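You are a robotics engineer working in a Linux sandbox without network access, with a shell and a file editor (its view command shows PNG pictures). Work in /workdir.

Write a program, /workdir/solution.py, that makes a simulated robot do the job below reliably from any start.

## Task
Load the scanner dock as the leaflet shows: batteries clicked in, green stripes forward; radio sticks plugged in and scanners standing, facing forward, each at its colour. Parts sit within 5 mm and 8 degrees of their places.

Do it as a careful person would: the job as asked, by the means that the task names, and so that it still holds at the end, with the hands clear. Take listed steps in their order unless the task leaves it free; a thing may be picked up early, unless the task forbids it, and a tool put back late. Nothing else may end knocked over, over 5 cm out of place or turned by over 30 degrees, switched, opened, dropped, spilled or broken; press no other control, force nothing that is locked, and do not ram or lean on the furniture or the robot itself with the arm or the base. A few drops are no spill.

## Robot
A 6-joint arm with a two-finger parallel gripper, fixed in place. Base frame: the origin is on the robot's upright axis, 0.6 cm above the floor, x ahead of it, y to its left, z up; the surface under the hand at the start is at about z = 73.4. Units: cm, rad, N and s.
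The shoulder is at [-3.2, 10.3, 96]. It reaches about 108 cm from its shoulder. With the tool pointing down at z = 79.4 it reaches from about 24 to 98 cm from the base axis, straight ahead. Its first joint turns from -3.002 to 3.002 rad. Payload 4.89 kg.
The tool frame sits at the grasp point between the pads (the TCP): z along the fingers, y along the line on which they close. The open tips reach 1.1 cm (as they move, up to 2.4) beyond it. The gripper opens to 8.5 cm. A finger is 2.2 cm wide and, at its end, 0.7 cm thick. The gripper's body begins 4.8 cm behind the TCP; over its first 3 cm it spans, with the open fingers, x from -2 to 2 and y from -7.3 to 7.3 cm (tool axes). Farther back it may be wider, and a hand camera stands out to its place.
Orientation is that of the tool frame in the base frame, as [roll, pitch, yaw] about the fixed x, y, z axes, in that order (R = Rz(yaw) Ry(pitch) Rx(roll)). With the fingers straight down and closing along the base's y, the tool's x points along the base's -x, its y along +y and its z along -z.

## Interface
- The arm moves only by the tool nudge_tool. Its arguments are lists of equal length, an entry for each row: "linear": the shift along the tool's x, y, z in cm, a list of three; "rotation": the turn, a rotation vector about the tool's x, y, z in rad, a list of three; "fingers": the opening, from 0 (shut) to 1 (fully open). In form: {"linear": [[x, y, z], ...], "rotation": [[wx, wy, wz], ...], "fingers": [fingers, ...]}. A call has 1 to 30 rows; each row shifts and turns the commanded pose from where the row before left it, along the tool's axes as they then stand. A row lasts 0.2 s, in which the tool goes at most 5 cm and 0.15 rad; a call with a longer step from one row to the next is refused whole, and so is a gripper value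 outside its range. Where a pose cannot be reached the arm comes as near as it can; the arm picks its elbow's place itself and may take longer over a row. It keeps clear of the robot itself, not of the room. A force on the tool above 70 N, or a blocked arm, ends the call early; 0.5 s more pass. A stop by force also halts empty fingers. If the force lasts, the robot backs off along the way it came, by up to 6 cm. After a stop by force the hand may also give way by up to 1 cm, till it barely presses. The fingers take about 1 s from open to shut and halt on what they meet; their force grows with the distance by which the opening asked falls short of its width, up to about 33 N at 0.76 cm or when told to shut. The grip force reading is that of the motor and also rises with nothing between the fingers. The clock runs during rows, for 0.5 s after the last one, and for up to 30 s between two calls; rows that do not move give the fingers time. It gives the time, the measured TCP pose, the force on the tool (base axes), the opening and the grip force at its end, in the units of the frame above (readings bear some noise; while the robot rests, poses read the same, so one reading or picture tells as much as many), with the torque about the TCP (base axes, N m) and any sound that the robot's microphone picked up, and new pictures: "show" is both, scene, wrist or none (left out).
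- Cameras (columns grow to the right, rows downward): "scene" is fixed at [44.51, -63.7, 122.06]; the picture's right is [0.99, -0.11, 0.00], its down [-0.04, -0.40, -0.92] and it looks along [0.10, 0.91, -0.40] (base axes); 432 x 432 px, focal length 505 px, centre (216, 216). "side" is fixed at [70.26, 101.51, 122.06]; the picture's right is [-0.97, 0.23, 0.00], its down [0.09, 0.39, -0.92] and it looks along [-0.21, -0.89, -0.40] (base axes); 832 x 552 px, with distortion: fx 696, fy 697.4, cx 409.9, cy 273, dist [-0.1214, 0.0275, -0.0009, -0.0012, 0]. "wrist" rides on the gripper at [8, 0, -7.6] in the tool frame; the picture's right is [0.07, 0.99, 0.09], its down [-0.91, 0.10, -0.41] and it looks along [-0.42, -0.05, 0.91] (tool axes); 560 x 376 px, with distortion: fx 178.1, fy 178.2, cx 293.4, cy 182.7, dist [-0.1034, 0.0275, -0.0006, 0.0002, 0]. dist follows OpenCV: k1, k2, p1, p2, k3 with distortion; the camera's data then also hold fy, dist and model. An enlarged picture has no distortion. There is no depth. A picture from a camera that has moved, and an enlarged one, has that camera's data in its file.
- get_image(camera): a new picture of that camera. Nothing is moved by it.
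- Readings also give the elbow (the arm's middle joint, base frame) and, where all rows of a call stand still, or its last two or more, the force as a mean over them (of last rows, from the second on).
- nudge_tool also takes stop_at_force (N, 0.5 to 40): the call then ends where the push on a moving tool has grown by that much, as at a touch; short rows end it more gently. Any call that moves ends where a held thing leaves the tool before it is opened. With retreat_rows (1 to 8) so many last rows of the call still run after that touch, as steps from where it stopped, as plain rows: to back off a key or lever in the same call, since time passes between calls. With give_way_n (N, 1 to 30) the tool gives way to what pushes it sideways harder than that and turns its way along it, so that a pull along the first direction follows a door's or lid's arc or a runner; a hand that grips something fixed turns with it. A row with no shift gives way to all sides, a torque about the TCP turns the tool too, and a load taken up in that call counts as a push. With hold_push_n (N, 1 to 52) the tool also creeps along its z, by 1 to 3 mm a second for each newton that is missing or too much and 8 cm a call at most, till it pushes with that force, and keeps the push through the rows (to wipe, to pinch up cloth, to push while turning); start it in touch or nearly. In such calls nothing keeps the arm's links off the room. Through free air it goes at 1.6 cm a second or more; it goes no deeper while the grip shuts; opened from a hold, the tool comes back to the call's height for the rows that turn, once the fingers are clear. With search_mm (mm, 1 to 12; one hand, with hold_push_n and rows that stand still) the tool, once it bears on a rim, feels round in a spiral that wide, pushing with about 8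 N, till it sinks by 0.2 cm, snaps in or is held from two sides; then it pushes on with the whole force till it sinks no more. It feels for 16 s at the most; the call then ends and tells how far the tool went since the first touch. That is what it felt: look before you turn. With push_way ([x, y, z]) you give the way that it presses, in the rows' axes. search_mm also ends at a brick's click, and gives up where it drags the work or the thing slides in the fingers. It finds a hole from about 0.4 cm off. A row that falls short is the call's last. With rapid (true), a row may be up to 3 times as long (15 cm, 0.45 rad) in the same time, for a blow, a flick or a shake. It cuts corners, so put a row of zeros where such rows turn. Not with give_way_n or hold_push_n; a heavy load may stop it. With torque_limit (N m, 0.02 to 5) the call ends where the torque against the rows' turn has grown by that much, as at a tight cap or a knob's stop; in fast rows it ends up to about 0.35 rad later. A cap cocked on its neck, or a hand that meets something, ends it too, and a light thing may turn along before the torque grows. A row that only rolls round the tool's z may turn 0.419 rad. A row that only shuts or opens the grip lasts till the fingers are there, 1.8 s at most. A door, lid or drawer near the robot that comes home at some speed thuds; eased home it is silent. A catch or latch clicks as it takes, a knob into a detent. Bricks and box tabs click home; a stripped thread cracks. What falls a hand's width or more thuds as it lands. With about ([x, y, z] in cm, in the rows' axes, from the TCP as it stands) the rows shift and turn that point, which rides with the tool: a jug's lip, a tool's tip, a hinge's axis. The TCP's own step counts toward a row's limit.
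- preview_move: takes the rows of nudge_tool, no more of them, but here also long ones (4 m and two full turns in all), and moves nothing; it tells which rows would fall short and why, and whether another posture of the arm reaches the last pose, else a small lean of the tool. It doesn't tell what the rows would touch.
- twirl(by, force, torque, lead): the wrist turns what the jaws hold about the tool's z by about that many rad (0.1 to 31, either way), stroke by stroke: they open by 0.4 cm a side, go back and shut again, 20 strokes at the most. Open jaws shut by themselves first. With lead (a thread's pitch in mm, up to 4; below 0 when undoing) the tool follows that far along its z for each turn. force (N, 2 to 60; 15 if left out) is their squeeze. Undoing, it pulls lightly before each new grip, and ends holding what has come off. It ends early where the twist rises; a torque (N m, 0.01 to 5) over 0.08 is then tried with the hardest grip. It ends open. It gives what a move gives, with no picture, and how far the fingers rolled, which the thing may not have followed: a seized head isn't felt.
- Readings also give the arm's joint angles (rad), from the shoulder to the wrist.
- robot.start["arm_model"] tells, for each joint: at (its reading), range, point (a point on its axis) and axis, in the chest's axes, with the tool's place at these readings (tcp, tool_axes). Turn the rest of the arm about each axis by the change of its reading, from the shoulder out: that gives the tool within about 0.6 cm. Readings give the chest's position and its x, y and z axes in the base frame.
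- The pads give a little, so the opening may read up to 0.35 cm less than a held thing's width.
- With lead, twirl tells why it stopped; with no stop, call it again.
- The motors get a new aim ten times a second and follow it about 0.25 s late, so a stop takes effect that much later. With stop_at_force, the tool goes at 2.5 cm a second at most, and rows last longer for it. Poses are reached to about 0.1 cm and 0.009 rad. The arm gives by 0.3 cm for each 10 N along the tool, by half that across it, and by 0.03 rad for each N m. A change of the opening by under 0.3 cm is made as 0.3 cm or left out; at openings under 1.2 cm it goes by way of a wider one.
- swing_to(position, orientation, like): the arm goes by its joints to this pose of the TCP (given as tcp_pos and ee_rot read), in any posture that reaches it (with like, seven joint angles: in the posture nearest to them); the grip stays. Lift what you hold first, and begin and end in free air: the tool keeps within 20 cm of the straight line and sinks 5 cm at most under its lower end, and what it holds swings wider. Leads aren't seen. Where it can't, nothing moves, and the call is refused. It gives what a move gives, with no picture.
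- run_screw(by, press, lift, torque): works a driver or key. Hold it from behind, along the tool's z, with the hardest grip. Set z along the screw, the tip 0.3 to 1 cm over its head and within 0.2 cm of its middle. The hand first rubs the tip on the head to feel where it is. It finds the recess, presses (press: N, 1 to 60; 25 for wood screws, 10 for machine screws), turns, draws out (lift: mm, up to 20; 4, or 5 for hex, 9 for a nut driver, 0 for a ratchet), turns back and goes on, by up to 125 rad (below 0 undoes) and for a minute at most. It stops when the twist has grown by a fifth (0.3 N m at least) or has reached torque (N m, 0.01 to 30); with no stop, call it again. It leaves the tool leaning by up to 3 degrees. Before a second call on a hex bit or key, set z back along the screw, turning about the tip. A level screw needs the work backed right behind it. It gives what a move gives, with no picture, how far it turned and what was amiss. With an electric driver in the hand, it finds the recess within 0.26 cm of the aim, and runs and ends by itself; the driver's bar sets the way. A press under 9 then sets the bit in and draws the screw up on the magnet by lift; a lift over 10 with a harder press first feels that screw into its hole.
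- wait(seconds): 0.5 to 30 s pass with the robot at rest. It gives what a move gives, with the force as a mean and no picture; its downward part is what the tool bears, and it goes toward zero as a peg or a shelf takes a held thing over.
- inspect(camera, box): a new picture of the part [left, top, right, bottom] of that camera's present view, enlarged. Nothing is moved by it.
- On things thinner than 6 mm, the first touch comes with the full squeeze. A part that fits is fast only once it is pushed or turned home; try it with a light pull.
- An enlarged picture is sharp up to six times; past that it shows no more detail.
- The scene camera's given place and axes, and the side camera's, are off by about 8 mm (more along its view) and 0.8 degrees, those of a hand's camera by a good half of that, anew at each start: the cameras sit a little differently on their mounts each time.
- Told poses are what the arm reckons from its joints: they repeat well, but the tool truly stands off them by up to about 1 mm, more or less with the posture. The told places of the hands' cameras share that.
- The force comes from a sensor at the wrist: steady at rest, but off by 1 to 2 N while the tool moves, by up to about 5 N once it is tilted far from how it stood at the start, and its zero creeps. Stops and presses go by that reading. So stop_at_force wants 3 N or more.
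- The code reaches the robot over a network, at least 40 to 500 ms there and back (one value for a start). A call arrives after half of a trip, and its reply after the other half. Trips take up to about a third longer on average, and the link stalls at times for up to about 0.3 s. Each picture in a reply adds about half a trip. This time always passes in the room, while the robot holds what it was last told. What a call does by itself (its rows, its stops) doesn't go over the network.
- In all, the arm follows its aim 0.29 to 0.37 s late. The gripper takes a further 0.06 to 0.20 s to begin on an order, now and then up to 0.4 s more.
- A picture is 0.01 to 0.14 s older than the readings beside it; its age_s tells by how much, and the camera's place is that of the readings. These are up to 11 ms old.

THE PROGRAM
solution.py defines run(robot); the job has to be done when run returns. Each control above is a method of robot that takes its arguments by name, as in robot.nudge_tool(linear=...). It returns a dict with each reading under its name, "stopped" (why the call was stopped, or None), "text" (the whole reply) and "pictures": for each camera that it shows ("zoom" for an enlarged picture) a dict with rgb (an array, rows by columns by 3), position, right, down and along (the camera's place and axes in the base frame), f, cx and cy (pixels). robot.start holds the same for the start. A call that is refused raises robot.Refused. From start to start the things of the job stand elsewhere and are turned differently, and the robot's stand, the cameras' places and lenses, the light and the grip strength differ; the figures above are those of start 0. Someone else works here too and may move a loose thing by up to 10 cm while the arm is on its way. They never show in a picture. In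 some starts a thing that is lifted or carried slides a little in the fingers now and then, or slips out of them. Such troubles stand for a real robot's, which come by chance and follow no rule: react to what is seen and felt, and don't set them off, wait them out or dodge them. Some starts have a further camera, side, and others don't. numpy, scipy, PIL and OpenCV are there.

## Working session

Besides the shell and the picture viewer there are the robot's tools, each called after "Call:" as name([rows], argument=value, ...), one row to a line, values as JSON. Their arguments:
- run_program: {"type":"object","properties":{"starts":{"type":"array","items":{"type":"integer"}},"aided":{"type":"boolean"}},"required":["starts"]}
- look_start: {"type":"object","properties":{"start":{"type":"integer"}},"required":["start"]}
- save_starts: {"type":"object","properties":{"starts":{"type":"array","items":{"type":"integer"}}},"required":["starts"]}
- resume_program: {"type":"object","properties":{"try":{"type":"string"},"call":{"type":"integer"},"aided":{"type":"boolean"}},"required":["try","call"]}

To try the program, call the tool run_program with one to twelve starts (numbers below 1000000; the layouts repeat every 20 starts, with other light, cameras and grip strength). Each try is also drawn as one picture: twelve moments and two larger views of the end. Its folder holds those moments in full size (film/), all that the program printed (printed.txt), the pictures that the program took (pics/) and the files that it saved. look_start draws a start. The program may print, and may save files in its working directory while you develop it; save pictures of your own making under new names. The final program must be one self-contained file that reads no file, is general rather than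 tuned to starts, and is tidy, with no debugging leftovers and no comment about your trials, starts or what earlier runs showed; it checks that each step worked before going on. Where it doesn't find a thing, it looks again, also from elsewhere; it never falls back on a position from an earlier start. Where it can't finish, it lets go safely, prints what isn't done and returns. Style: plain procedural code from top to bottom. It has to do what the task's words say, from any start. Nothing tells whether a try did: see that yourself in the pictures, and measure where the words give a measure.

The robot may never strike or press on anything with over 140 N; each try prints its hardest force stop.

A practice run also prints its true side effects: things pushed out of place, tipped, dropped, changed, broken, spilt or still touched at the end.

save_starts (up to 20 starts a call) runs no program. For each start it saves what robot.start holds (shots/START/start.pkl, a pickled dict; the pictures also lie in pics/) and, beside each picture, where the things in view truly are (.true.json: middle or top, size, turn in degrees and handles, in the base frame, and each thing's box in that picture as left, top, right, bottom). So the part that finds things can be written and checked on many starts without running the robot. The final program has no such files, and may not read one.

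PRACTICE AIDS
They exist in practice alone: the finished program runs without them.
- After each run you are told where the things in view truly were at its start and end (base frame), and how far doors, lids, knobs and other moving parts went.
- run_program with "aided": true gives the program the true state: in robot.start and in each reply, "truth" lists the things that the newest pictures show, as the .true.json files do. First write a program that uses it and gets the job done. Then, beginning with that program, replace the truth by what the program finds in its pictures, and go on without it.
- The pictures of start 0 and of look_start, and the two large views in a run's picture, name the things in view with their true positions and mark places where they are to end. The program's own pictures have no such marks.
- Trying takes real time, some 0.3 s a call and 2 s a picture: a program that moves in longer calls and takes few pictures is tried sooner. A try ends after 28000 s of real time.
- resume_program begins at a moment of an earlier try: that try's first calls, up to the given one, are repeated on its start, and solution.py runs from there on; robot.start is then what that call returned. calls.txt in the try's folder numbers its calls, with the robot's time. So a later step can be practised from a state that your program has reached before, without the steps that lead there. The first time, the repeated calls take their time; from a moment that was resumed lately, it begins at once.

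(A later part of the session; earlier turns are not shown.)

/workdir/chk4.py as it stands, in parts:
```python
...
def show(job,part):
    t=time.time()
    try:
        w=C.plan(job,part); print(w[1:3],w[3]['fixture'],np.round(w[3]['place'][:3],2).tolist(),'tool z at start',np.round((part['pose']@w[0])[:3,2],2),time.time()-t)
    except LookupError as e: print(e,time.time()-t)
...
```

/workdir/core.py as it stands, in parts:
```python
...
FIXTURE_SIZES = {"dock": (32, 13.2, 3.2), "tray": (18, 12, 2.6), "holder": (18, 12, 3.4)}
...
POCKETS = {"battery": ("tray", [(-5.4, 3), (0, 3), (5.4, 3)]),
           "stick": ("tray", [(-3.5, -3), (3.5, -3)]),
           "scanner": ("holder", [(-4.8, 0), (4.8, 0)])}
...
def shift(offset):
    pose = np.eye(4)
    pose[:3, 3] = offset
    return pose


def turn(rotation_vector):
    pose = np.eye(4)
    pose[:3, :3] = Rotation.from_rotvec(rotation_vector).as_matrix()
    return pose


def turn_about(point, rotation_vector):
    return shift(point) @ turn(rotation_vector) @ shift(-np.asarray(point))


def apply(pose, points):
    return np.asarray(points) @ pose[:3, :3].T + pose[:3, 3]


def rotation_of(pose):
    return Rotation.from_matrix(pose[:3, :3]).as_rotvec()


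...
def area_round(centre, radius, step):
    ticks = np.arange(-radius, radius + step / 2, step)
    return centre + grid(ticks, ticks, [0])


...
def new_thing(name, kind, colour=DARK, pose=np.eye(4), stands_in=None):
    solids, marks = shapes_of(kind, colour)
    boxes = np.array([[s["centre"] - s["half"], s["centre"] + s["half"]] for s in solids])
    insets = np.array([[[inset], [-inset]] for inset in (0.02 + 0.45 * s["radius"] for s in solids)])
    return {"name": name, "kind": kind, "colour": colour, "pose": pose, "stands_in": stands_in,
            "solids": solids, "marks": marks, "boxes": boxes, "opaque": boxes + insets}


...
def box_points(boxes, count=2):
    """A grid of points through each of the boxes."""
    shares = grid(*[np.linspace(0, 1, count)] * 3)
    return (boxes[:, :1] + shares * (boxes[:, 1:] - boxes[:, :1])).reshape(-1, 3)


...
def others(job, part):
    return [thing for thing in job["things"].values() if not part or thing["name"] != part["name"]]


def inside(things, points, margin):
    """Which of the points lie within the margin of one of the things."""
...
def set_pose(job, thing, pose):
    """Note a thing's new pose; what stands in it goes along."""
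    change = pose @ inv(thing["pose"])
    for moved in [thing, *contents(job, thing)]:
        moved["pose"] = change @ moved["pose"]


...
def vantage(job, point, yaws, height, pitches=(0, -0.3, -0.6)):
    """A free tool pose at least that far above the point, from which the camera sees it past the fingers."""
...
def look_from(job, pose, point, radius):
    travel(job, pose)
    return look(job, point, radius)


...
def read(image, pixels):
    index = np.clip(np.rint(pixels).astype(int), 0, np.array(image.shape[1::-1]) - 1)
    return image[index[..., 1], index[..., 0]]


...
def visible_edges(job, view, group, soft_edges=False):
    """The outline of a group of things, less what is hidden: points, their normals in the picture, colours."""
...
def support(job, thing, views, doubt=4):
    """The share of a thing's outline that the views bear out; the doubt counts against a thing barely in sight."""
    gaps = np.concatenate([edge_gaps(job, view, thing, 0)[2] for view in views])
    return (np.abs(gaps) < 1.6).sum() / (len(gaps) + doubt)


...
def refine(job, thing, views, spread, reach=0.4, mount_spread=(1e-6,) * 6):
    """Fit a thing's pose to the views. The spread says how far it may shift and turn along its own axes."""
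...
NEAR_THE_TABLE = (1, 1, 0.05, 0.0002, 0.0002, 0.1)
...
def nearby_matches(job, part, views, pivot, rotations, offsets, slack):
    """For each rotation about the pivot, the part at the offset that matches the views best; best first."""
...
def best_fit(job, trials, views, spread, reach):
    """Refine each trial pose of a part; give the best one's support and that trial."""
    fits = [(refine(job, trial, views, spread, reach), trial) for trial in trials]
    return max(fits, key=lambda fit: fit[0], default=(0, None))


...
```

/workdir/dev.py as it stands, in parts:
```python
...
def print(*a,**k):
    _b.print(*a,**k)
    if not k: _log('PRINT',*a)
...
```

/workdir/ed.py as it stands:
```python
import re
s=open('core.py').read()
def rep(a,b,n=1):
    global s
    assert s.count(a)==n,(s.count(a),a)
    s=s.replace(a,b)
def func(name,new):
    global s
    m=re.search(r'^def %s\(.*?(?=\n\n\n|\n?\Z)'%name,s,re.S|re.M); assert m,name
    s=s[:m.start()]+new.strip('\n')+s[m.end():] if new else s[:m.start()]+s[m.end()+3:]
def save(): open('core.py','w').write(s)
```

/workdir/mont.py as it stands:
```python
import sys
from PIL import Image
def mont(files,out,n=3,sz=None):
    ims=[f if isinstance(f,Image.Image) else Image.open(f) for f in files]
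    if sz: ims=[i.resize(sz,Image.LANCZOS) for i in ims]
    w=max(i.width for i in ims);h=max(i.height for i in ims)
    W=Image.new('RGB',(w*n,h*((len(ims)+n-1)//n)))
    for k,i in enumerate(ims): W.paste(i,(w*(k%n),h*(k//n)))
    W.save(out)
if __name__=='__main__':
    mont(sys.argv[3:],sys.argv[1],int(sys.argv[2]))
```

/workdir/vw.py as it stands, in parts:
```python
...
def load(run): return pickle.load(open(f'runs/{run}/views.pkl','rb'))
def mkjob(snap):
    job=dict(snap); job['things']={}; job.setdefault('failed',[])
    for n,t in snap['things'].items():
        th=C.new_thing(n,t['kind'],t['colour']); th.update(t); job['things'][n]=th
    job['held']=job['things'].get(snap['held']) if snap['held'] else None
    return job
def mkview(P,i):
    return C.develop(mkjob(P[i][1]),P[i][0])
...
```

```bash
cd /workdir && cut -c1-200 runs/027_start6/out.txt | sed -n 7,34p
```

```text
  68.6 examine yellow scanner True True pic13 sup[0.78] [ 84.18 -21.17  81.71] yaw -114.0 tilt 0.3 ERR [-0.02  0.03 -0.09] yaw 0.0 truetilt 0 seat 37.62 2.587
  68.6    plan pitch 59 width 3.3 open 5.7 dock [-12.4   2.2   3.2] [[11.0, 1.0, 0.8, 1.4], [17.5, -0.9, 0.8, 0.0]]
  86.0    picked pic14 sup[0.87] 3.36 [-5.48 -0.64  4.88] [49.2  6.8]
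  86.0    grip pic15 sup[0.72, '..', 0.72] [-5.53 -0.58  4.8 ] [49.4  6.8] [ 84.33 -21.23  86.82] yaw -113.8 tilt 0.2 ERR [0.03 0.07 0.02] yaw -0.8 truetilt 0
 102.0    grip pic17 sup[0.87, '..', 0.74] [-5.52 -0.58  4.85] [49.4  6.9] [ 54.67 -42.54  90.81] yaw 34.9 tilt 0.2 ERR [-0.03 -0.04  0.01] yaw -0.1 truetilt 0
 102.0    hover pic18 sup[0.71] [ 65.05 -35.62  76.56] yaw 34.7 tilt 0.0 ERR [ 0.05 -0.12 -0.04] yaw 0.7 truetilt 0
 108.5       rows {'stop_at_force': 5} [54.87, -40.26, 86.5] [-0.5, 0.1, -0.3] 3.36 ['TOUCH'] [0.03 0.06] h=2.82
 110.2       rows {'hold_push_n': 6} [54.98, -40.23, 86.5] [-1.4, 3.6, 4.3] 3.36 [] [-0.02  0.06] h=2.83
 111.9       rows {'hold_push_n': 12} [55.0, -40.19, 86.41] [-2.3, 4.3, 9.3] 3.36 [] [-0.02  0.07] h=2.74
 113.3    grip pic19 sup[0.71, '..', 0.71] [-5.52 -0.58  4.86] [49.4  6.8] [ 54.78 -42.56  88.07] yaw 34.6 tilt 0.2 ERR [-0.02 -0.06 -0.03] yaw -0.4 truetilt 0
 117.3       rows {'stop_at_force': 5} [54.72, -40.4, 86.7] [0.4, 0.6, 0.1] 3.36 ['TOUCH'] [0.12 0.04] h=3.00
 119.0       rows {'hold_push_n': 6} [54.73, -40.44, 86.73] [2.8, 1.6, 3.2] 3.36 [] [0.15 0.03] h=3.04
 120.6       rows {'hold_push_n': 12} [54.81, -40.38, 86.59] [3.7, 1.9, 8.8] 3.36 [] [0.1  0.05] h=2.91
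 122.1    grip pic20 sup[0.71, '..', 0.71] [-5.55 -0.62  4.8 ] [49.5  6.9] [ 54.46 -42.71  88.05] yaw 34.5 tilt 0.2 ERR [ 0.06 -0.01 -0.05] yaw -0.5 truetilt 0
 126.3       rows {'stop_at_force': 5} [55.21, -40.17, 86.57] [-1.2, -0.5, 0.2] 3.36 ['TOUCH'] [-0.12 -0.06] h=2.90
 128.0       rows {'hold_push_n': 6} [55.2, -40.16, 86.59] [-3.9, 0.0, 4.0] 3.36 [] [-0.11 -0.06] h=2.92
 129.7       rows {'hold_push_n': 12} [55.2, -40.15, 86.58] [-5.2, 1.5, 10.5] 3.36 [] [-0.12 -0.07] h=2.91
 131.2    grip pic21 sup[0.72, '..', 0.72] [-5.57 -0.59  4.73] [49.7  6.9] [ 55.08 -42.32  88.11] yaw 34.6 tilt 0.6 ERR [ 0.08 -0.02  0.01] yaw -0.4 truetilt 0
 136.3    grip pic23 sup[0.78, '..', 0.74] [-5.53 -0.54  4.79] [49.5  6.8] [ 54.72 -42.52  90.71] yaw 34.8 tilt 0.4 ERR [ 0.02 -0.02  0.01] yaw -0.2 truetilt 1
 136.3    hover pic24 sup[0.73] [ 65.01 -35.55  76.54] yaw 34.6 tilt 0.0 ERR [ 0.01 -0.05 -0.06] yaw 0.6 truetilt 0
 143.0       rows {'stop_at_force': 5} [54.87, -40.19, 86.37] [-0.7, 1.0, -0.1] 3.36 ['TOUCH'] [0.02 0.05] h=2.75
 144.7       rows {'hold_push_n': 6} [54.88, -40.17, 86.32] [-0.6, 1.5, 3.3] 3.36 [] [0.01 0.07] h=2.70
 146.4       rows {'hold_push_n': 12} [54.85, -40.17, 85.95] [-0.2, 1.1, 0.2] 3.36 [] [0.01 0.1 ] h=2.33
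 150.3       rows {'stop_at_force': 8} [54.85, -40.2, 83.71] [-0.3, 0.6, 1.9] 3.36 ['TOUCH'] [0.03 0.07] h=0.09
 150.3    inserted False h=0.09
 163.1 examine yellow scanner True True pic26 sup[0.84] [ 54.75 -42.51  84.39] yaw 34.6 tilt 0.4 ERR [ 0.05 -0.01 -0.01] yaw -0.4 truetilt 0 seat 0.08 0.007
 170.4 examine blue scanner True True pic28 sup[0.77] [ 88.12 -12.4   81.78] yaw -113.8 tilt 0.2 ERR [ 0.02  0.1  -0.02] yaw 0.2 truetilt 0 seat 21.13 2.591
 170.4    plan pitch 0 width 5.4 open 7.8 dock [12.4  2.2  3.2] [[7.5, 0.1, 0.0, 0.0], [16.1, -2.7, 0.0, 0.0]]
```

```bash
cd /workdir && cat > moved.py <<'EOF'


# ======== dev fault injection: believed fixture poses are knocked off
_rng=None
_cnt={}
def _knock(job,name):
    global _rng
    if _rng is None: _rng=np.random.default_rng(int(job['table']*1e4))
    f=job['things'][name]
    for _ in range(200):
        a=_rng.uniform(0,6.28); d=_rng.uniform(2,10)
        ch=shift((d*np.cos(a),d*np.sin(a),0))@turn_about(f['pose'][:3,3],_rng.uniform(-.4,.4)*Z)
        if not inside([job['things'][k] for k in FIXTURE_SIZES if k!=name],apply(ch@f['pose'],box_points(f['boxes'],7)),0.5).any(): break
    set_pose(job,f,ch@f['pose']); print('KNOCK',name,round(d,1),rotation_of(ch)[2].round(2))
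_hover0,_pick0=hover,pick
def hover(job,target):
    k=('h',job['held']['kind']); _cnt[k]=_cnt.get(k,0)+1
    if (k[1],_cnt[k]) in _HOVER: _knock(job,'dock')
    return _hover0(job,target)
def pick(job,part,*a):
    k=('p',part['kind']); _cnt[k]=_cnt.get(k,0)+1
    if (k[1],_cnt[k]) in _PICK:
        part['stands_in']=POCKETS[k[1]][0]; _knock(job,POCKETS[k[1]][0]); part['stands_in']=None
    return _pick0(job,part,*a)
EOF
(cat core.py moved.py dev.py; echo "_HOVER=[('battery',2),('scanner',2)]; _PICK=[('battery',1),('stick',2),('scanner',1)]") > solution.py
```

```text
(no output)
```

Call:
run_program(starts=[40,41,42,45], aided=true)

```text
start 40: the program ran to its end; ended at 745 s after 401 calls; force stops 0; side effects: none; picture: runs/028_start40/film.png
truly, at the start (base frame, cm): scanner dock middle [66.6, 19.4, 77.8], turned 99.0 degrees; yellow stocktake scanner middle [63.1, 44.9, 83.0], turned -94.0 degrees; blue stocktake scanner middle [63.9, 54.5, 83.0], turned -94.0 degrees; scanner battery middle [63.5, -6.0, 78.4], turned 94.0 degrees; scanner battery middle [63.9, -11.4, 78.4], turned -86.0 degrees; scanner battery middle [64.3, -16.8, 78.4], turned 94.0 degrees; yellow radio stick middle [58.1, -15.3, 77.5], turned 94.0 degrees; blue radio stick middle [57.6, -8.4, 77.5], turned 94.0 degrees; battery holder middle [60.9, -11.6, 75.8], turned -86.0 degrees; duster middle [41.0, -50.9, 76.5], its own corners [[39.5, -53.0, 74.8], [50.3, -58.4, 74.8], [41.2, -35.8, 75.0], [25.4, -50.5, 75.0]], 37% lying open
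truly, at the end (base frame, cm): scanner dock middle [66.6, 19.4, 77.8], turned 99.0 degrees; yellow stocktake scanner middle [68.4, 7.2, 85.6], turned 99.0 degrees; blue stocktake scanner middle [64.5, 31.7, 85.6], turned 99.0 degrees; scanner battery middle [64.3, 13.6, 81.0], turned 99.0 degrees; scanner battery middle [63.4, 18.9, 81.0], turned 99.0 degrees; scanner battery middle [62.6, 24.2, 81.0], turned 99.0 degrees; yellow radio stick middle [71.0, 14.5, 79.3], turned -171.0 degrees; blue radio stick middle [69.3, 25.4, 79.3], turned -171.0 degrees; scanner dock leaflet middle [88.3, 26.4, 87.8], turned -85.0 degrees; battery holder middle [60.9, -11.6, 75.8], turned -86.0 degrees; scanner holder middle [65.5, 49.5, 76.2], turned -94.0 degrees
KNOCK tray 9.6 -0.22
battery 1: it is no longer where it was seen
KNOCK dock 3.3 0.21
battery 2: the dock is no longer where it was seen
KNOCK tray 4.8 -0.4
yellow stick: it is no longer where it was seen
KNOCK holder 7.2 0.05
yellow scanner: it is no longer where it was seen
KNOCK dock 2.3 -0.38
blue scanner: the dock is no longer where it was seen
All parts are seated in the dock.

start 41: the program ran to its end; ended at 919 s after 541 calls; force stops 0; side effects: none; picture: runs/028_start41/film.png
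truly, at the start (base frame, cm): scanner dock middle [59.7, -32.8, 77.9], turned 143.0 degrees; yellow stocktake scanner middle [85.7, -13.1, 83.2], turned -126.0 degrees; blue stocktake scanner middle [80.0, -20.8, 83.2], turned -126.0 degrees; scanner battery middle [46.2, -54.9, 78.5], turned 20.0 degrees; scanner battery middle [41.2, -56.7, 78.5], turned -160.0 degrees; scanner battery middle [36.1, -58.5, 78.5], turned 20.0 degrees; yellow radio stick middle [35.8, -52.2, 77.7], turned 22.0 degrees; blue radio stick middle [42.4, -49.9, 77.7], turned 20.0 degrees; battery holder middle [40.1, -53.9, 75.9], turned -160.0 degrees; scanner dock leaflet middle [80.4, -53.5, 87.9], turned -145.0 degrees
truly, at the end (base frame, cm): scanner dock middle [59.7, -32.8, 77.9], turned 143.0 degrees; yellow stocktake scanner middle [69.7, -40.3, 85.8], turned 144.0 degrees; blue stocktake scanner middle [49.7, -25.6, 85.8], turned 143.0 degrees; scanner battery middle [57.8, -35.3, 81.2], turned 144.0 degrees; scanner battery middle [53.5, -32.1, 81.1], turned 144.0 degrees; scanner battery middle [62.2, -38.6, 81.1], turned 144.0 degrees; yellow radio stick middle [66.3, -33.2, 79.4], turned 54.0 degrees; blue radio stick middle [57.5, -26.6, 79.4], turned -126.0 degrees; battery holder middle [39.8, -53.4, 75.9], turned -160.0 degrees; scanner dock leaflet middle [80.4, -53.5, 87.9], turned -145.0 degrees; scanner holder middle [84.4, -18.1, 76.3], turned -126.0 degrees
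KNOCK tray 9.2 -0.31
battery 3: it is no longer where it was seen
KNOCK dock 6.3 0.08
battery 2: the dock is no longer where it was seen
battery 2: the dock is no longer where it was seen
battery 2: the dock is no longer where it was seen
KNOCK tray 6.3 0.28
blue stick: it is no longer where it was seen
KNOCK holder 6.1 -0.14
blue scanner: it is no longer where it was seen
KNOCK dock 5.5 -0.24
yellow scanner: the dock is no longer where it was seen
All parts are seated in the dock.

start 42: the program ran to its end; ended at 776 s after 386 calls; force stops 0; side effects: none; picture: runs/028_start42/film.png
truly, at the start (base frame, cm): scanner dock middle [74.8, -22.9, 76.4], turned -124.0 degrees; yellow stocktake scanner middle [91.8, 4.0, 81.6], turned -119.0 degrees; blue stocktake scanner middle [87.1, -4.4, 81.6], turned -119.0 degrees; scanner battery middle [59.7, -42.2, 77.0], turned 64.0 degrees; scanner battery middle [57.3, -47.0, 77.0], turned -116.0 degrees; scanner battery middle [55.0, -51.9, 77.0], turned 64.0 degrees; yellow radio stick middle [53.5, -41.3, 76.1], turned -113.0 degrees; blue radio stick middle [50.4, -47.6, 76.1], turned -116.0 degrees; scanner holder middle [91.3, -1.2, 74.8], turned -119.0 degrees
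truly, at the end (base frame, cm): scanner dock middle [74.8, -22.9, 76.4], turned -124.0 degrees; yellow stocktake scanner middle [81.8, -12.8, 84.2], turned -124.0 degrees; blue stocktake scanner middle [68.0, -33.3, 84.2], turned -124.0 degrees; scanner battery middle [80.5, -20.2, 79.6], turned -123.0 degrees; scanner battery middle [77.5, -24.7, 79.6], turned -124.0 degrees; scanner battery middle [74.5, -29.2, 79.6], turned -124.0 degrees; yellow radio stick middle [74.9, -16.4, 77.8], turned -33.0 degrees; blue radio stick middle [68.8, -25.5, 77.8], turned -34.0 degrees; scanner dock leaflet middle [97.8, -33.9, 86.3], turned -131.0 degrees; battery holder middle [54.7, -45.8, 74.4], turned -116.0 degrees; scanner holder middle [91.3, -1.2, 74.8], turned -119.0 degrees
KNOCK tray 5.9 -0.28
battery 1: it is no longer where it was seen
KNOCK dock 5.2 0.23
battery 2: the dock is no longer where it was seen
KNOCK tray 9.6 0.08
blue stick: it is no longer where it was seen
KNOCK holder 3.0 -0.22
blue scanner: it is no longer where it was seen
KNOCK dock 7.4 0.13
yellow scanner: the dock is no longer where it was seen
All parts are seated in the dock.

start 45: the program ran to its end; ended at 618 s after 389 calls; force stops 0; side effects: none; picture: runs/028_start45/film.png
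truly, at the start (base frame, cm): scanner dock middle [60.1, 35.7, 77.3], turned -97.0 degrees; yellow stocktake scanner middle [60.1, 68.8, 82.5], turned -89.0 degrees; blue stocktake scanner middle [60.3, 59.2, 82.5], turned -89.0 degrees; scanner battery middle [64.4, 13.3, 77.9], turned 95.0 degrees; scanner battery middle [64.9, 7.9, 77.9], turned -82.0 degrees; scanner battery middle [65.4, 2.5, 77.9], turned 95.0 degrees; yellow radio stick middle [59.2, 3.8, 77.0], turned 100.0 degrees; blue radio stick middle [58.6, 10.8, 77.0], turned 95.0 degrees
truly, at the end (base frame, cm): scanner dock middle [60.1, 35.7, 77.3], turned -97.0 degrees; yellow stocktake scanner middle [61.7, 48.1, 85.1], turned -97.0 degrees; blue stocktake scanner middle [58.7, 23.4, 85.1], turned -97.0 degrees; scanner battery middle [62.5, 30.0, 80.5], turned -97.0 degrees; scanner battery middle [63.9, 40.7, 80.5], turned -97.0 degrees; scanner battery middle [63.2, 35.3, 80.5], turned -97.0 degrees; yellow radio stick middle [57.2, 41.6, 78.7], turned 173.0 degrees; blue radio stick middle [55.8, 30.7, 78.7], turned 173.0 degrees; battery holder middle [62.1, 7.6, 75.3], turned -84.0 degrees; scanner dock leaflet middle [83.3, 43.2, 87.3], turned -88.0 degrees; scanner holder middle [62.2, 64.0, 75.7], turned -89.0 degrees
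KNOCK tray 3.2 -0.38
battery 2: it is no longer where it was seen
KNOCK dock 6.0 0.04
battery 3: the dock is no longer where it was seen
KNOCK tray 8.7 0.13
blue stick: it is no longer where it was seen
KNOCK holder 7.4 -0.28
blue scanner: it is no longer where it was seen
KNOCK dock 2.4 0.18
yellow scanner: the dock is no longer where it was seen
All parts are seated in the dock.
```

```bash
cd /workdir && python summ.py 028 | grep -v "KNOCK" | cut -c1-180 | head -90
```

```text
== runs/028_start40
 107.4 PRINT battery 1: it is no longer where it was seen
 111.6 examine battery 1 False True pic19 sup[0.1, '..', 0.33] [ 55.71 -10.04  78.42] yaw 81.6 tilt 0.3 ERR [-8.19  1.36  0.02] yaw 167.6 truetilt 0 seat 25.26 0.306
 234.4 PRINT battery 2: the dock is no longer where it was seen
   blue stick |(-0.03,-0.04)T0.79 9:0.72 18:0.50 27:-0.02*
 449.8 PRINT yellow stick: it is no longer where it was seen
 458.3 examine yellow stick False True pic67 sup[0.0, '..', 0.42] [ 61.68 -14.82  77.59] yaw -108.4 tilt 0.1 ERR [3.58 0.48 0.09] yaw 157.6 truetilt 0 seat 30.89 1.091
   yellow stick |(-0.01,0.)T0.80 9:0.73 18:0.48 27:0.03*
 540.0 PRINT yellow scanner: it is no longer where it was seen
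 547.2 examine yellow scanner False True pic82 sup[0.04, '..', 0.22] [70.46 45.98 83.05] yaw -91.3 tilt 0.1 ERR [7.36 1.08 0.05] yaw 2.7 truetilt 0 seat 39.70 2.961
   yellow scanner |(-0.06,0.06)T2.66 6:1.69 |(-0.06,0.03)T-0.07
 675.3 PRINT blue scanner: the dock is no longer where it was seen
 744.6 PRINT All parts are seated in the dock.
== runs/028_start41
  74.3 PRINT battery 3: it is no longer where it was seen
  82.6 examine battery 3 False True pic15 sup[0.08, '..', 0.26] [ 27.68 -51.51  78.49] yaw 2.3 tilt 0.2 ERR [-8.42  6.99 -0.01] yaw -17.7 truetilt 0 seat 32.42 2.471
 205.6 PRINT battery 2: the dock is no longer where it was seen
 265.1 PRINT battery 2: the dock is no longer where it was seen
   battery 2 |(-0.02,-0.02)T2.62 9:2.62 18:2.60 |(0.22,-0.04)T2.70 9:2.70 18:2.69 |(-0.21,0.05)T2.59 9:2.58 18:2.58 |(-0.04,0.02)T2.54 9:2.54 18:2.54 27:2.54 |(0.42,0.01)T2.58 9:2.
 413.4 PRINT battery 2: the dock is no longer where it was seen
   yellow stick |(0.02,-0.01)T0.80 9:0.66 18:0.17*
 619.9 PRINT blue stick: it is no longer where it was seen
 630.9 examine blue stick False True pic95 sup[0.0, '..', 0.16] [ 46.68 -51.11  77.66] yaw -143.8 tilt 3.3 ERR [ 4.58 -1.61 -0.04] yaw -163.8 truetilt 0 seat 26.79 0.315
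   blue stick |(0.01,-0.02)T0.86 9:0.77 18:0.55 27:0.06*
 725.6 PRINT blue scanner: it is no longer where it was seen
 729.3 examine blue scanner False True pic110 sup[0.12, '..', 0.29] [ 76.27 -14.91  83.06] yaw -134.1 tilt 0.5 ERR [-3.73  5.89 -0.14] yaw -8.1 truetilt 0 seat 31.28 1.43
   yellow scanner |(-0.09,-0.03)T2.70 6:2.70 12:2.68 |(0.37,-0.04)T2.59 6:1.51 |(0.31,-0.04)T0.07
 851.6 PRINT yellow scanner: the dock is no longer where it was seen
   yellow scanner |(-0.02,0.)T2.61 6:1.63 |(0.05,0.)T-0.00
 918.1 PRINT All parts are seated in the dock.
== runs/028_start42
  83.5 PRINT battery 1: it is no longer where it was seen
  92.5 examine battery 1 False True pic15 sup[0.06, '..', 0.52] [ 59.98 -37.83  76.97] yaw 48.6 tilt 0.6 ERR [ 0.28  4.37 -0.03] yaw -15.4 truetilt 0 seat 16.99 3.004
 227.6 PRINT battery 2: the dock is no longer where it was seen
   yellow stick |(-0.04,0.02)T0.91 9:0.83 18:0.59 27:0.12*
 445.4 PRINT blue stick: it is no longer where it was seen
 450.1 examine blue stick False True pic63 sup[0.0, '..', 0.25] [ 43.08 -41.99  76.14] yaw -111.4 tilt 1.0 ERR [-7.42  5.61  0.04] yaw 4.6 truetilt 0 seat 30.50 1.360
   blue stick |(-0.08,0.03)T0.73 9:0.62 18:0.39 27:-0.06*
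 541.6 PRINT blue scanner: it is no longer where it was seen
 610.0 examine yellow scanner False None pic87 sup[0.17, '..', 0.41] [92.29  6.61 81.58] yaw -131.6 tilt 0.0 ERR [ 0.49  2.61 -0.02] yaw -12.6 truetilt 0 seat 21.88 0.141
 695.3 PRINT yellow scanner: the dock is no longer where it was seen
 775.1 PRINT All parts are seated in the dock.
== runs/028_start45
  70.5 PRINT battery 2: it is no longer where it was seen
  77.8 examine battery 2 False True pic16 sup[0.12, '..', 0.59] [67.89  7.23 77.97] yaw -103.2 tilt 0.6 ERR [ 2.99 -0.67  0.07] yaw -21.2 truetilt 0 seat 23.50 0.107
 188.8 PRINT battery 3: the dock is no longer where it was seen
   yellow stick |(0.02,0.)T0.85 9:0.74 18:0.54 27:0.01*
 360.2 PRINT blue stick: it is no longer where it was seen
 363.7 examine blue stick False True pic64 sup[0.0, '..', 0.37] [60.71  1.9  77.1 ] yaw -76.5 tilt 0.7 ERR [ 2.01 -8.9   0.1 ] yaw -172.5 truetilt 0 seat 29.37 1.209
   blue stick |(-0.06,-0.02)T0.84 9:0.69 18:0.48 27:0.00*
 437.3 PRINT blue scanner: it is no longer where it was seen
 448.5 examine blue scanner False True pic79 sup[0.11, '..', 0.22] [63.61 65.79 82.57] yaw -105.2 tilt 0.1 ERR [3.31 6.59 0.07] yaw -16.2 truetilt 0 seat 42.43 0.141
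 549.5 PRINT yellow scanner: the dock is no longer where it was seen
 618.1 PRINT All parts are seated in the dock.
```

```bash
cd /workdir && awk '$1>150 && $1<500' runs/028_start41/out.txt | grep -v "hold_push" | cut -c1-190
```

```text
 153.8 examine battery 3 True True pic25 sup[0.79, 0.75] [ 62.28 -38.48  81.05] yaw 144.3 tilt 1.5 ERR [ 0.08  0.12 -0.05] yaw 0.3 truetilt 0 seat 0.12 0.027
 164.1 examine battery 2 True True pic27 sup[0.68, '..', 0.69] [ 41.11 -56.67  78.5 ] yaw -159.5 tilt 0.4 ERR [-0.09  0.03  0.  ] yaw 0.5 truetilt 0 seat 27.27 0.989
 164.1    plan pitch 0 width 2.0 open 4.4 dock [0.  3.2 3.2] [[25.4, -1.6, 0.0, 0.0], [29.0, -0.2, 0.0, 0.0]]
 180.7    picked pic28 sup[0.85] 2.0 [ 0.04 -0.    6.08] [-0.1  0. ]
 180.7 PRINT KNOCK dock 6.3 0.08
 193.8    grip pic31 sup[0.09] [ 0.04 -0.    6.18] [-0.1  0. ] [ 41.08 -56.71  84.38] yaw -159.2 tilt 0.5 ERR [ 0.08 -0.01 -0.12] yaw -0.2 truetilt 0
 193.8    hover pic32 sup[0.95] [ 40.2  -53.8   75.81] yaw -159.7 tilt 0.0 ERR [ 0.1   0.1  -0.09] yaw 0.3 truetilt 0
 202.2       rows {'stop_at_force': 5} [41.22, -56.6, 81.29] [0.4, -0.2, 0.9] 2.0 ['TOUCH'] [ 0.01 -0.03] h=-0.05
 202.2    inserted False h=-0.05
 205.6 PRINT battery 2: the dock is no longer where it was seen
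 213.8 find dock True [0.53, 0.53, 0.5, 0.5] pic34 sup[0.5, 0.61] [ 60.37 -33.19  77.86] yaw 143.8 tilt 0.0 ERR [ 0.67 -0.39 -0.04] yaw 0.8 truetilt 0
 226.6 examine battery 2 True True pic36 sup[0.71, '..', 0.82] [ 41.14 -56.56  78.53] yaw -158.4 tilt 0.6 ERR [0.04 0.04 0.03] yaw 0.6 truetilt 0 seat 27.20 1.010
 226.6    plan pitch 0 width 2.0 open 4.4 dock [0.  3.2 3.2] [[25.4, -1.6, 0.0, 0.0], [28.2, -0.2, 0.0, 0.0]]
 242.9    picked pic37 sup[0.85] 2.0 [ 0.06 -0.    6.04] [-0.2  0. ]
 253.3    grip pic40 sup[0.51] [ 0.06 -0.    6.14] [-0.2  0. ] [ 41.16 -56.57  84.43] yaw -158.6 tilt 0.6 ERR [ 0.06  0.03 -0.07] yaw 0.4 truetilt 0
 253.3    hover pic41 sup[0.91] [ 40.15 -53.74  75.8 ] yaw -159.6 tilt 0.0 ERR [ 0.05  0.06 -0.1 ] yaw 0.4 truetilt 0
 261.7       rows {'stop_at_force': 5} [41.16, -56.5, 81.29] [0.3, -0.2, 0.5] 2.0 ['TOUCH'] [-0.01 -0.01] h=-0.08
 261.7    inserted False h=-0.08
 265.1 PRINT battery 2: the dock is no longer where it was seen
 273.5 find dock True [0.51, 0.48, 0.5, 0.49] pic43 sup[0.57, 0.63] [ 60.36 -33.18  77.86] yaw 143.8 tilt 0.0 ERR [ 0.66 -0.38 -0.04] yaw 0.8 truetilt 0
 286.0 examine battery 2 True True pic45 sup[0.69, '..', 0.71] [ 41.01 -56.48  78.53] yaw -157.9 tilt 0.5 ERR [0.01 0.02 0.03] yaw 0.1 truetilt 0 seat 27.22 1.019
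 286.0    plan pitch 0 width 2.0 open 4.4 dock [5.4 3.2 3.2] [[25.5, -1.6, 0.0, 0.0], [33.6, -0.2, 0.0, 0.0]]
 301.9    picked pic46 sup[0.9] 2.0 [-0.02 -0.    6.  ] [-0.  0.]
 308.3    grip pic48 sup[0.61] [-0.02  0.    6.1 ] [-0.  0.] [ 56.5  -29.3   86.53] yaw 144.2 tilt 0.2 ERR [ 0.   -0.   -0.07] yaw 0.2 truetilt 1
 308.3    hover pic49 sup[0.56] [ 60.49 -33.14  77.85] yaw 143.9 tilt 0.0 ERR [ 0.79 -0.34 -0.05] yaw 0.9 truetilt 0
 314.1       rows {'stop_at_force': 5} [54.2, -32.53, 86.47] [-0.2, -0.4, 0.6] 2.0 ['TOUCH'] [-0.02 -0.02] h=2.62
 320.1    grip pic50 sup[] [-0.02  0.    6.  ] [-0.  0.] [ 54.2  -32.55  84.14] yaw 144.1 tilt 0.3 ERR [-0.    0.05  0.04] yaw 0.1 truetilt 0
 323.3       rows {'stop_at_force': 5} [54.04, -32.44, 86.45] [0.0, -0.1, 0.6] 2.0 ['TOUCH'] [ 0.22 -0.04] h=2.70
 329.2    grip pic51 sup[] [-0.02  0.    6.1 ] [-0.  0.] [ 54.01 -32.44  84.02] yaw 143.7 tilt 0.2 ERR [ 0.01  0.06 -0.08] yaw -0.3 truetilt 0
 332.4       rows {'stop_at_force': 5} [54.44, -32.63, 86.44] [-0.4, -0.2, 0.6] 2.0 ['TOUCH'] [-0.21  0.05] h=2.59
 338.4    grip pic52 sup[] [-0.02  0.    6.1 ] [-0.  0.] [ 54.46 -32.62  84.14] yaw 144.2 tilt 0.2 ERR [ 0.06  0.08 -0.06] yaw 0.2 truetilt 0
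 344.0    grip pic54 sup[0.64] [-0.02  0.    6.15] [-0.  0.] [ 56.51 -29.29  86.6 ] yaw 143.7 tilt 0.2 ERR [ 0.01  0.01 -0.1 ] yaw -0.3 truetilt 0
 344.0    hover pic55 sup[0.56] [ 60.46 -33.15  77.84] yaw 143.9 tilt 0.0 ERR [ 0.76 -0.35 -0.06] yaw 0.9 truetilt 0
 349.8       rows {'stop_at_force': 5} [54.2, -32.54, 86.43] [-0.3, -0.2, 0.5] 2.0 ['TOUCH'] [-0.04  0.02] h=2.54
 358.7    grip pic56 sup[] [-0.02  0.    6.1 ] [-0.  0.] [ 54.2  -32.53  84.3 ] yaw 143.7 tilt 0.5 ERR [-0.    0.07 -0.1 ] yaw -0.3 truetilt 0
 362.2       rows {'stop_at_force': 5} [53.86, -32.29, 86.42] [0.5, 0.2, 0.2] 2.0 ['TOUCH'] [0.42 0.01] h=2.58
 371.2    grip pic57 sup[] [-0.02  0.    6.1 ] [-0.  0.] [ 53.84 -32.28  84.24] yaw 144.2 tilt 0.4 ERR [ 0.04  0.02 -0.06] yaw 0.2 truetilt 0
 374.6       rows {'stop_at_force': 5} [54.52, -32.8, 86.4] [-0.2, -0.5, 0.9] 2.0 ['TOUCH'] [-0.46 -0.01] h=2.56
 383.8    grip pic58 sup[] [-0.02 -0.    5.95] [-0.  0.] [ 54.59 -32.84  84.38] yaw 143.9 tilt 0.1 ERR [-0.01  0.06  0.08] yaw -0.1 truetilt 0
 389.3    grip pic60 sup[0.6] [-0.02  0.    6.15] [-0.  0.] [ 56.49 -29.24  86.49] yaw 143.9 tilt 0.4 ERR [ 0.09  0.06 -0.11] yaw -0.1 truetilt 0
 397.4    grip pic63 sup[0.55, 0.86] [-0.02  0.    6.  ] [-0.  0.] [ 40.93 -56.42  84.68] yaw -157.4 tilt 0.4 ERR [ 0.03 -0.02 -0.02] yaw -0.4 truetilt 0
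 397.4    hover pic64 sup[0.95] [ 40.03 -53.69  75.81] yaw -159.4 tilt 0.0 ERR [ 0.03  0.01 -0.09] yaw 0.6 truetilt 0
 403.9       rows {'stop_at_force': 5} [40.92, -56.5, 83.1] [0.9, -0.9, 0.8] 2.0 ['TOUCH'] [-0.02 -0.07] h=1.86
 409.9       rows {'stop_at_force': 8} [40.86, -56.45, 81.21] [0.3, 0.0, 0.9] 2.0 ['TOUCH'] [0.02 0.01] h=-0.03
 409.9    inserted False h=-0.03
 413.4 PRINT battery 2: the dock is no longer where it was seen
 421.8 find dock True [0.48, 0.48, 0.78, 0.77] pic66 sup[0.93, 0.99] [ 59.73 -32.74  77.88] yaw 143.8 tilt 0.0 ERR [ 0.03  0.06 -0.02] yaw 0.8 truetilt 0
 434.5 examine battery 2 True True pic68 sup[0.68, '..', 0.68] [ 40.79 -56.38  78.54] yaw -157.1 tilt 0.6 ERR [-0.01  0.02  0.04] yaw 0.9 truetilt 0 seat 27.21 1.032
 434.5    plan pitch 0 width 2.0 open 4.4 dock [5.4 3.2 3.2] [[25.7, 1.5, 0.0, 0.0], [34.4, 2.9, 0.0, 0.0]]
 446.3    picked pic69 sup[0.9] 2.0 [0.05 0.   6.08] [ 0.1 -0. ]
 452.7    grip pic71 sup[0.92] [0.05 0.   6.08] [ 0.1 -0. ] [ 55.97 -28.87  86.6 ] yaw 143.8 tilt 0.2 ERR [ 0.07  0.03 -0.  ] yaw -0.2 truetilt 1
 452.7    hover pic72 sup[0.93] [ 59.8  -32.73  77.85] yaw 143.8 tilt 0.0 ERR [ 0.1   0.07 -0.05] yaw 0.8 truetilt 0
 459.5       rows {'stop_at_force': 5} [53.48, -32.06, 85.28] [0.7, -0.5, -3.4] 2.0 ['TOUCH'] [-0.01 -0.02] h=1.44
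 464.6    inserted True h=0.05
 478.2 examine battery 2 True True pic74 sup[0.72, '..', 0.78] [ 53.57 -32.05  81.09] yaw 144.6 tilt 1.5 ERR [ 0.07  0.05 -0.01] yaw 0.6 truetilt 0 seat 0.17 0.030
 489.2 examine battery 1 True True pic76 sup[0.71, '..', 0.76] [ 45.96 -54.54  78.5 ] yaw 21.1 tilt 0.6 ERR [ 0.06 -0.04  0.  ] yaw 1.1 truetilt 0 seat 22.78 2.141
 489.2    plan pitch 15 width 2.0 open 4.4 dock [0.  3.2 3.2] [[22.8, -1.4, 0.2, 0.4], [36.0, 2.9, 0.1, 0.0]]
```

```bash
cd /workdir && python vw.py 028_start41 33:35 34:35 65:67 66:67
```

```text
(no output)
```

View /workdir/v.png

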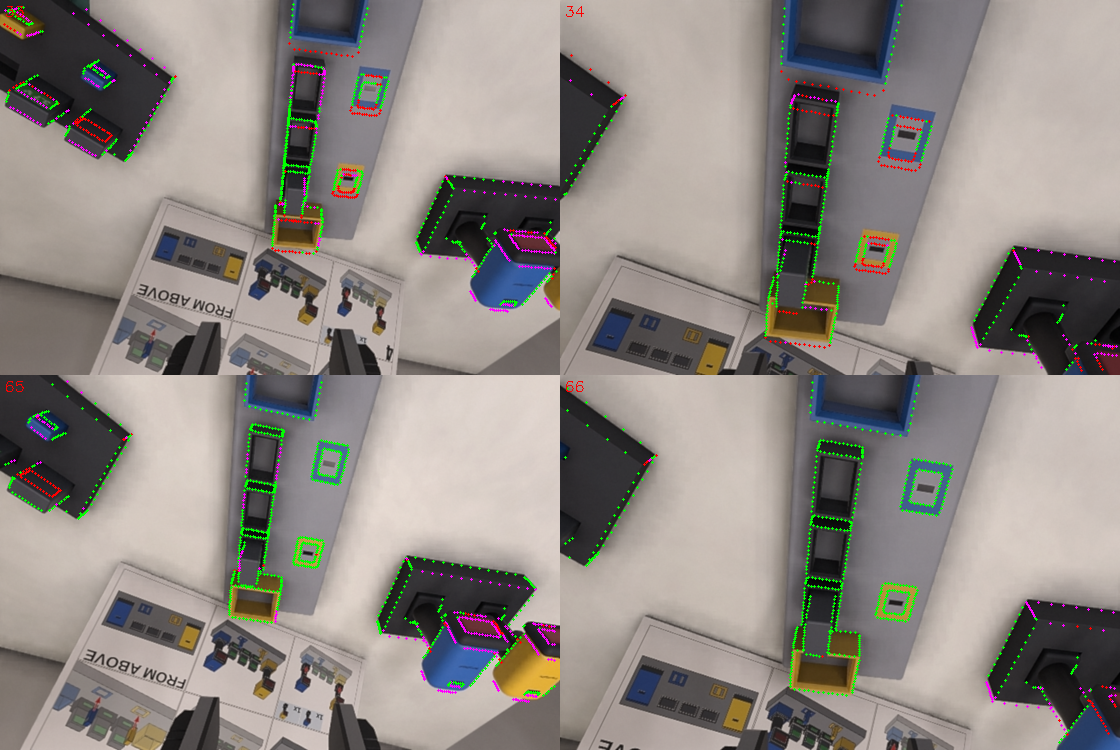

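```bash
cd /workdir && cat > e2.py <<'EOF'
from ed import rep,func,save
func('remeasure','''
def remeasure(job, fixture, views):
    """Fit a fixture at its noted pose or a little off. Tell whether it is still there, as far as the views can show."""
    if sum(len(visible_edges(job, view, [fixture])[0]) for view in views) < 50:
        return True
    trial_job = dict(job, things={thing["name"]: thing for thing in others(job, fixture)})
    trial = dict(fixture, name="trial")
    share = refine(trial_job, trial, views, NEAR_THE_TABLE)
    if share < 0.8:
        spins = np.outer(np.linspace(-0.15, 0.15, 7), Z)
        near = nearby_matches(trial_job, trial, views, 0 * Z, spins, area_round(0 * Z, 2, 0.25), 0.2)
        nudged_share, nudged = best_fit(trial_job, near[:2], views, NEAR_THE_TABLE, 0.4)
        if nudged_share > share + 0.1:
            share, trial = nudged_share - 0.1, nudged
    if share > 0.55:
        set_pose(job, fixture, trial["pose"])
    return share > 0.55
''')
rep('remeasure(job, job["things"][kind], views, reach=1.2)','remeasure(job, job["things"][kind], views)')
rep('''        view = look_from(job, vantage(job, centre, [], 26, pitches=(-0.3, -0.6)), centre, 15)
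        group =''','''        pose = vantage(job, centre, [], 26, pitches=(-0.3, -0.6))
        view = look_from(job, pose, centre, FIXTURE_SIZES[kind][0] / 2 + 6)
        group =''')
save()
EOF
python e2.py; cat > chk11.py <<'EOF'
from vw import *
import glob,re,time
from multiprocessing import Pool
TN={'dock':'scanner dock','tray':'battery holder','holder':'scanner holder'}
TC={'dock':(0,0,3.3),'tray':(0,0,1.3),'holder':(0,0,1.7)}
def do(run):
    P=load(run); out=[]; rng=np.random.default_rng(1)
    for m in re.finditer(r' hover pic(\d+)',open(f'runs/{run}/out.txt').read()):
        n=int(m.group(1))
        for idx in ([n-2],[n,n-1]):
          for knock in (0,1):
            job=mkjob(P[idx[0]][1])
            if not job['held']: continue
            for t in job['things'].values(): t['opaque']=C.new_thing('',t['kind'])['opaque']
            k=min(TN,key=lambda k:C.norm((job['things'][k]['pose']-job['held']['pose'])[:2,3])-C.FIXTURE_SIZES[k][0]/2)
            tr=[t for t in P[idx[0]][2] if t['name']==TN[k]]
            if not tr: continue
            f=job['things'][k]
            if knock: C.set_pose(job,f,C.shift((*rng.uniform(-1.3,1.3,2),0))@f['pose']@C.turn(rng.uniform(-.08,.08)*C.Z))
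            V=[mkview(P,i) for i in idx]; t0=time.time()
            ne=sum(len(C.visible_edges(job,v,[f])[0]) for v in V)
            ok=C.remeasure(job,f,V); e=C.apply(f['pose'],TC[k])-tr[0]['centre']
            out.append((run,idx,job['held']['kind'],k,knock,ok,ne,round(C.norm(e[:2]),2),round(C.support(job,f,V),2),round(time.time()-t0,1)))
    return out
if __name__=='__main__':
    runs=[f.split('/')[1] for f in sorted(glob.glob('runs/02[3-8]*/views.pkl'))]
    R=sum(Pool(4).map(do,runs),[])
    for knock in (0,1):
        r=[x for x in R if x[4]==knock]
        print('knock',knock,len(r),'ok',sum(x[5] for x in r),'few',sum(x[6]<50 for x in r),'wrong',sum(x[5] and x[7]>0.3 and x[6]>=50 for x in r),'maxt',max(x[9] for x in r))
        for x in [x for x in r if (x[5] and x[7]>0.3 and x[6]>=50) or (not x[5] and not knock)][:25]: print('  ',x)
EOF
nproc; OMP_NUM_THREADS=1 timeout 560 python chk11.py
```

```text
2
knock 0 394 ok 394 few 98 wrong 0 maxt 1.3
knock 1 394 ok 389 few 97 wrong 2 maxt 1.3
   ('023_start6', [57], 'scanner', 'dock', 1, np.True_, 107, np.float64(0.53), np.float64(0.72), 0.3)
   ('027_start6', [24, 23], 'scanner', 'dock', 1, np.True_, 156, np.float64(0.37), np.float64(0.67), 0.4)
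```

```bash
cd /workdir && cat >> chk11.py <<'EOF'
    import collections
    print(collections.Counter((x[2],x[3],x[6]<50) for x in R if not x[4]))
    print([x[:4]+x[6:9] for x in R if not x[4] and x[6]<50 and x[3]=='dock'][:12])
EOF
OMP_NUM_THREADS=1 timeout 560 python chk11.py | tail -2
```

```text
Counter({('battery', 'dock', False): 102, ('scanner', 'dock', False): 87, ('stick', 'tray', True): 56, ('stick', 'dock', False): 52, ('stick', 'tray', False): 43, ('battery', 'tray', True): 21, ('scanner', 'holder', True): 16, ('scanner', 'holder', False): 8, ('scanner', 'dock', True): 5, ('battery', 'tray', False): 4})
[('026_start13', [31], 'scanner', 'dock', 1, np.float64(0.04), np.float64(0.0)), ('026_start13', [33, 32], 'scanner', 'dock', 36, np.float64(0.04), np.float64(0.55)), ('026_start13', [48], 'scanner', 'dock', 0, np.float64(0.11), np.float64(0.0)), ('026_start13', [50, 49], 'scanner', 'dock', 0, np.float64(0.11), np.float64(0.0)), ('026_start19', [93], 'scanner', 'dock', 0, np.float64(0.07), np.float64(0.0))]
```

```bash
cd /workdir && python summ.py 028 all | grep "^   battery" | cut -c1-150; python summ.py 023 all | grep "^   battery" | cut -c1-150; grep -h "examine.*seat 0\.[0-9]" runs/02[3-8]*/out.txt | awk '{print $3, $(NF-1)}' | sed 's/yellow\|blue//' | sort -k2 -n | tail -12
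```

```text
   battery 1 |(0.02,-0.01)T1.37 9:0.96 18:0.39 27:-0.00*
   battery 2 |(0.02,0.04)T-0.04
   battery 2 |(0.02,0.05)T1.38 9:0.94 18:0.44 27:0.02*
   battery 3 |(0.01,-0.03)T1.41 9:0.91 18:0.24 27:-0.03*
   battery 3 |(0.15,-0.06)T1.43 9:0.93 18:0.27 27:0.05*
   battery 2 |(0.01,-0.03)T-0.05
   battery 2 |(-0.01,-0.01)T-0.08
   battery 2 |(-0.02,-0.02)T2.62 9:2.62 18:2.60 |(0.22,-0.04)T2.70 9:2.70 18:2.69 |(-0.21,0.05)T2.59 9:2.58 18:2.58 |(-0.04,0.02)T2.54 9:2.54 18:2.54 
   battery 2 |(-0.01,-0.02)T1.44 9:1.02 18:0.46 27:0.05*
   battery 1 |(-0.04,-0.03)T2.12 9:1.07 18:0.13*
   battery 1 |(-0.07,0.02)T1.35 9:0.91 18:0.42 27:0.01*
   battery 2 |(0.01,0.01)T0.03
   battery 2 |(0.02,0.03)T1.57 9:1.16 18:0.87 27:0.09*
   battery 3 |(0.,-0.04)T1.56 9:1.04 18:0.78 27:0.05*
   battery 2 |(0.04,0.02)T1.54 9:1.07 18:0.53 27:0.14*
   battery 3 |(0.03,0.07)T0.11
   battery 3 |(-0.02,0.02)T1.80 9:0.91 18:0.04*
   battery 1 |(-0.05,0.04)T0.79 9:0.44 18:0.04*
   battery 1 |(0.02,0.04)T1.61 9:1.08 18:0.78 27:0.06*
   battery 2 |(0.03,-0.06)T1.79 9:1.36 18:0.78 27:0.02*
   battery 3 |(0.03,-0.02)T0.84 9:0.53 18:0.03*
   battery 1 |(-0.02,0.05)T1.11 9:1.01 18:0.29*
   battery 2 |(0.02,-0.02)T1.49 9:1.19 18:0.73 27:-0.05*
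   battery 3 |(-0.08,-0.)T0.89 9:0.80 18:0.08*
   battery 1 |(-0.04,-0.05)T1.37 9:0.87 18:0.34 27:-0.05*
   battery 2 |(0.03,-0.)T1.75 9:1.32 18:0.96 27:0.17*
   battery 3 |(0.06,-0.01)T1.65 9:1.08 18:0.84 27:0.08*
   battery 1 |(0.07,0.04)T1.43 9:0.84 18:0.06*
   battery 2 |(0.02,-0.05)T1.90 9:1.33 18:0.89 27:0.17*
   battery 3 |(0.05,0.)T1.43 9:0.95 18:0.73 27:-0.03*
   battery 2 |(0.04,-0.04)T1.65 9:1.03 18:0.75 27:0.05*
   battery 3 |(0.05,-0.05)T0.80 9:0.59 18:0.03*
   battery 3 |(0.01,0.)T1.29 9:0.89 18:0.73 27:0.00*
   battery 2 |(0.01,0.02)T0.82 9:0.71 18:0.00*
   battery 1 |(0.08,0.01)T1.80 9:1.10 18:0.37 27:0.04*
battery 0.11
battery 0.12
battery 0.12
battery 0.12
battery 0.12
battery 0.13
battery 0.15
battery 0.15
battery 0.17
battery 0.19
battery 0.24
battery 0.25
```

```bash
cd /workdir && cat core.py dev.py > solution.py && awk 'length>120' core.py; python -m pyflakes core.py 2>&1 | head
```

```text
python3.13: No module named pyflakes
```

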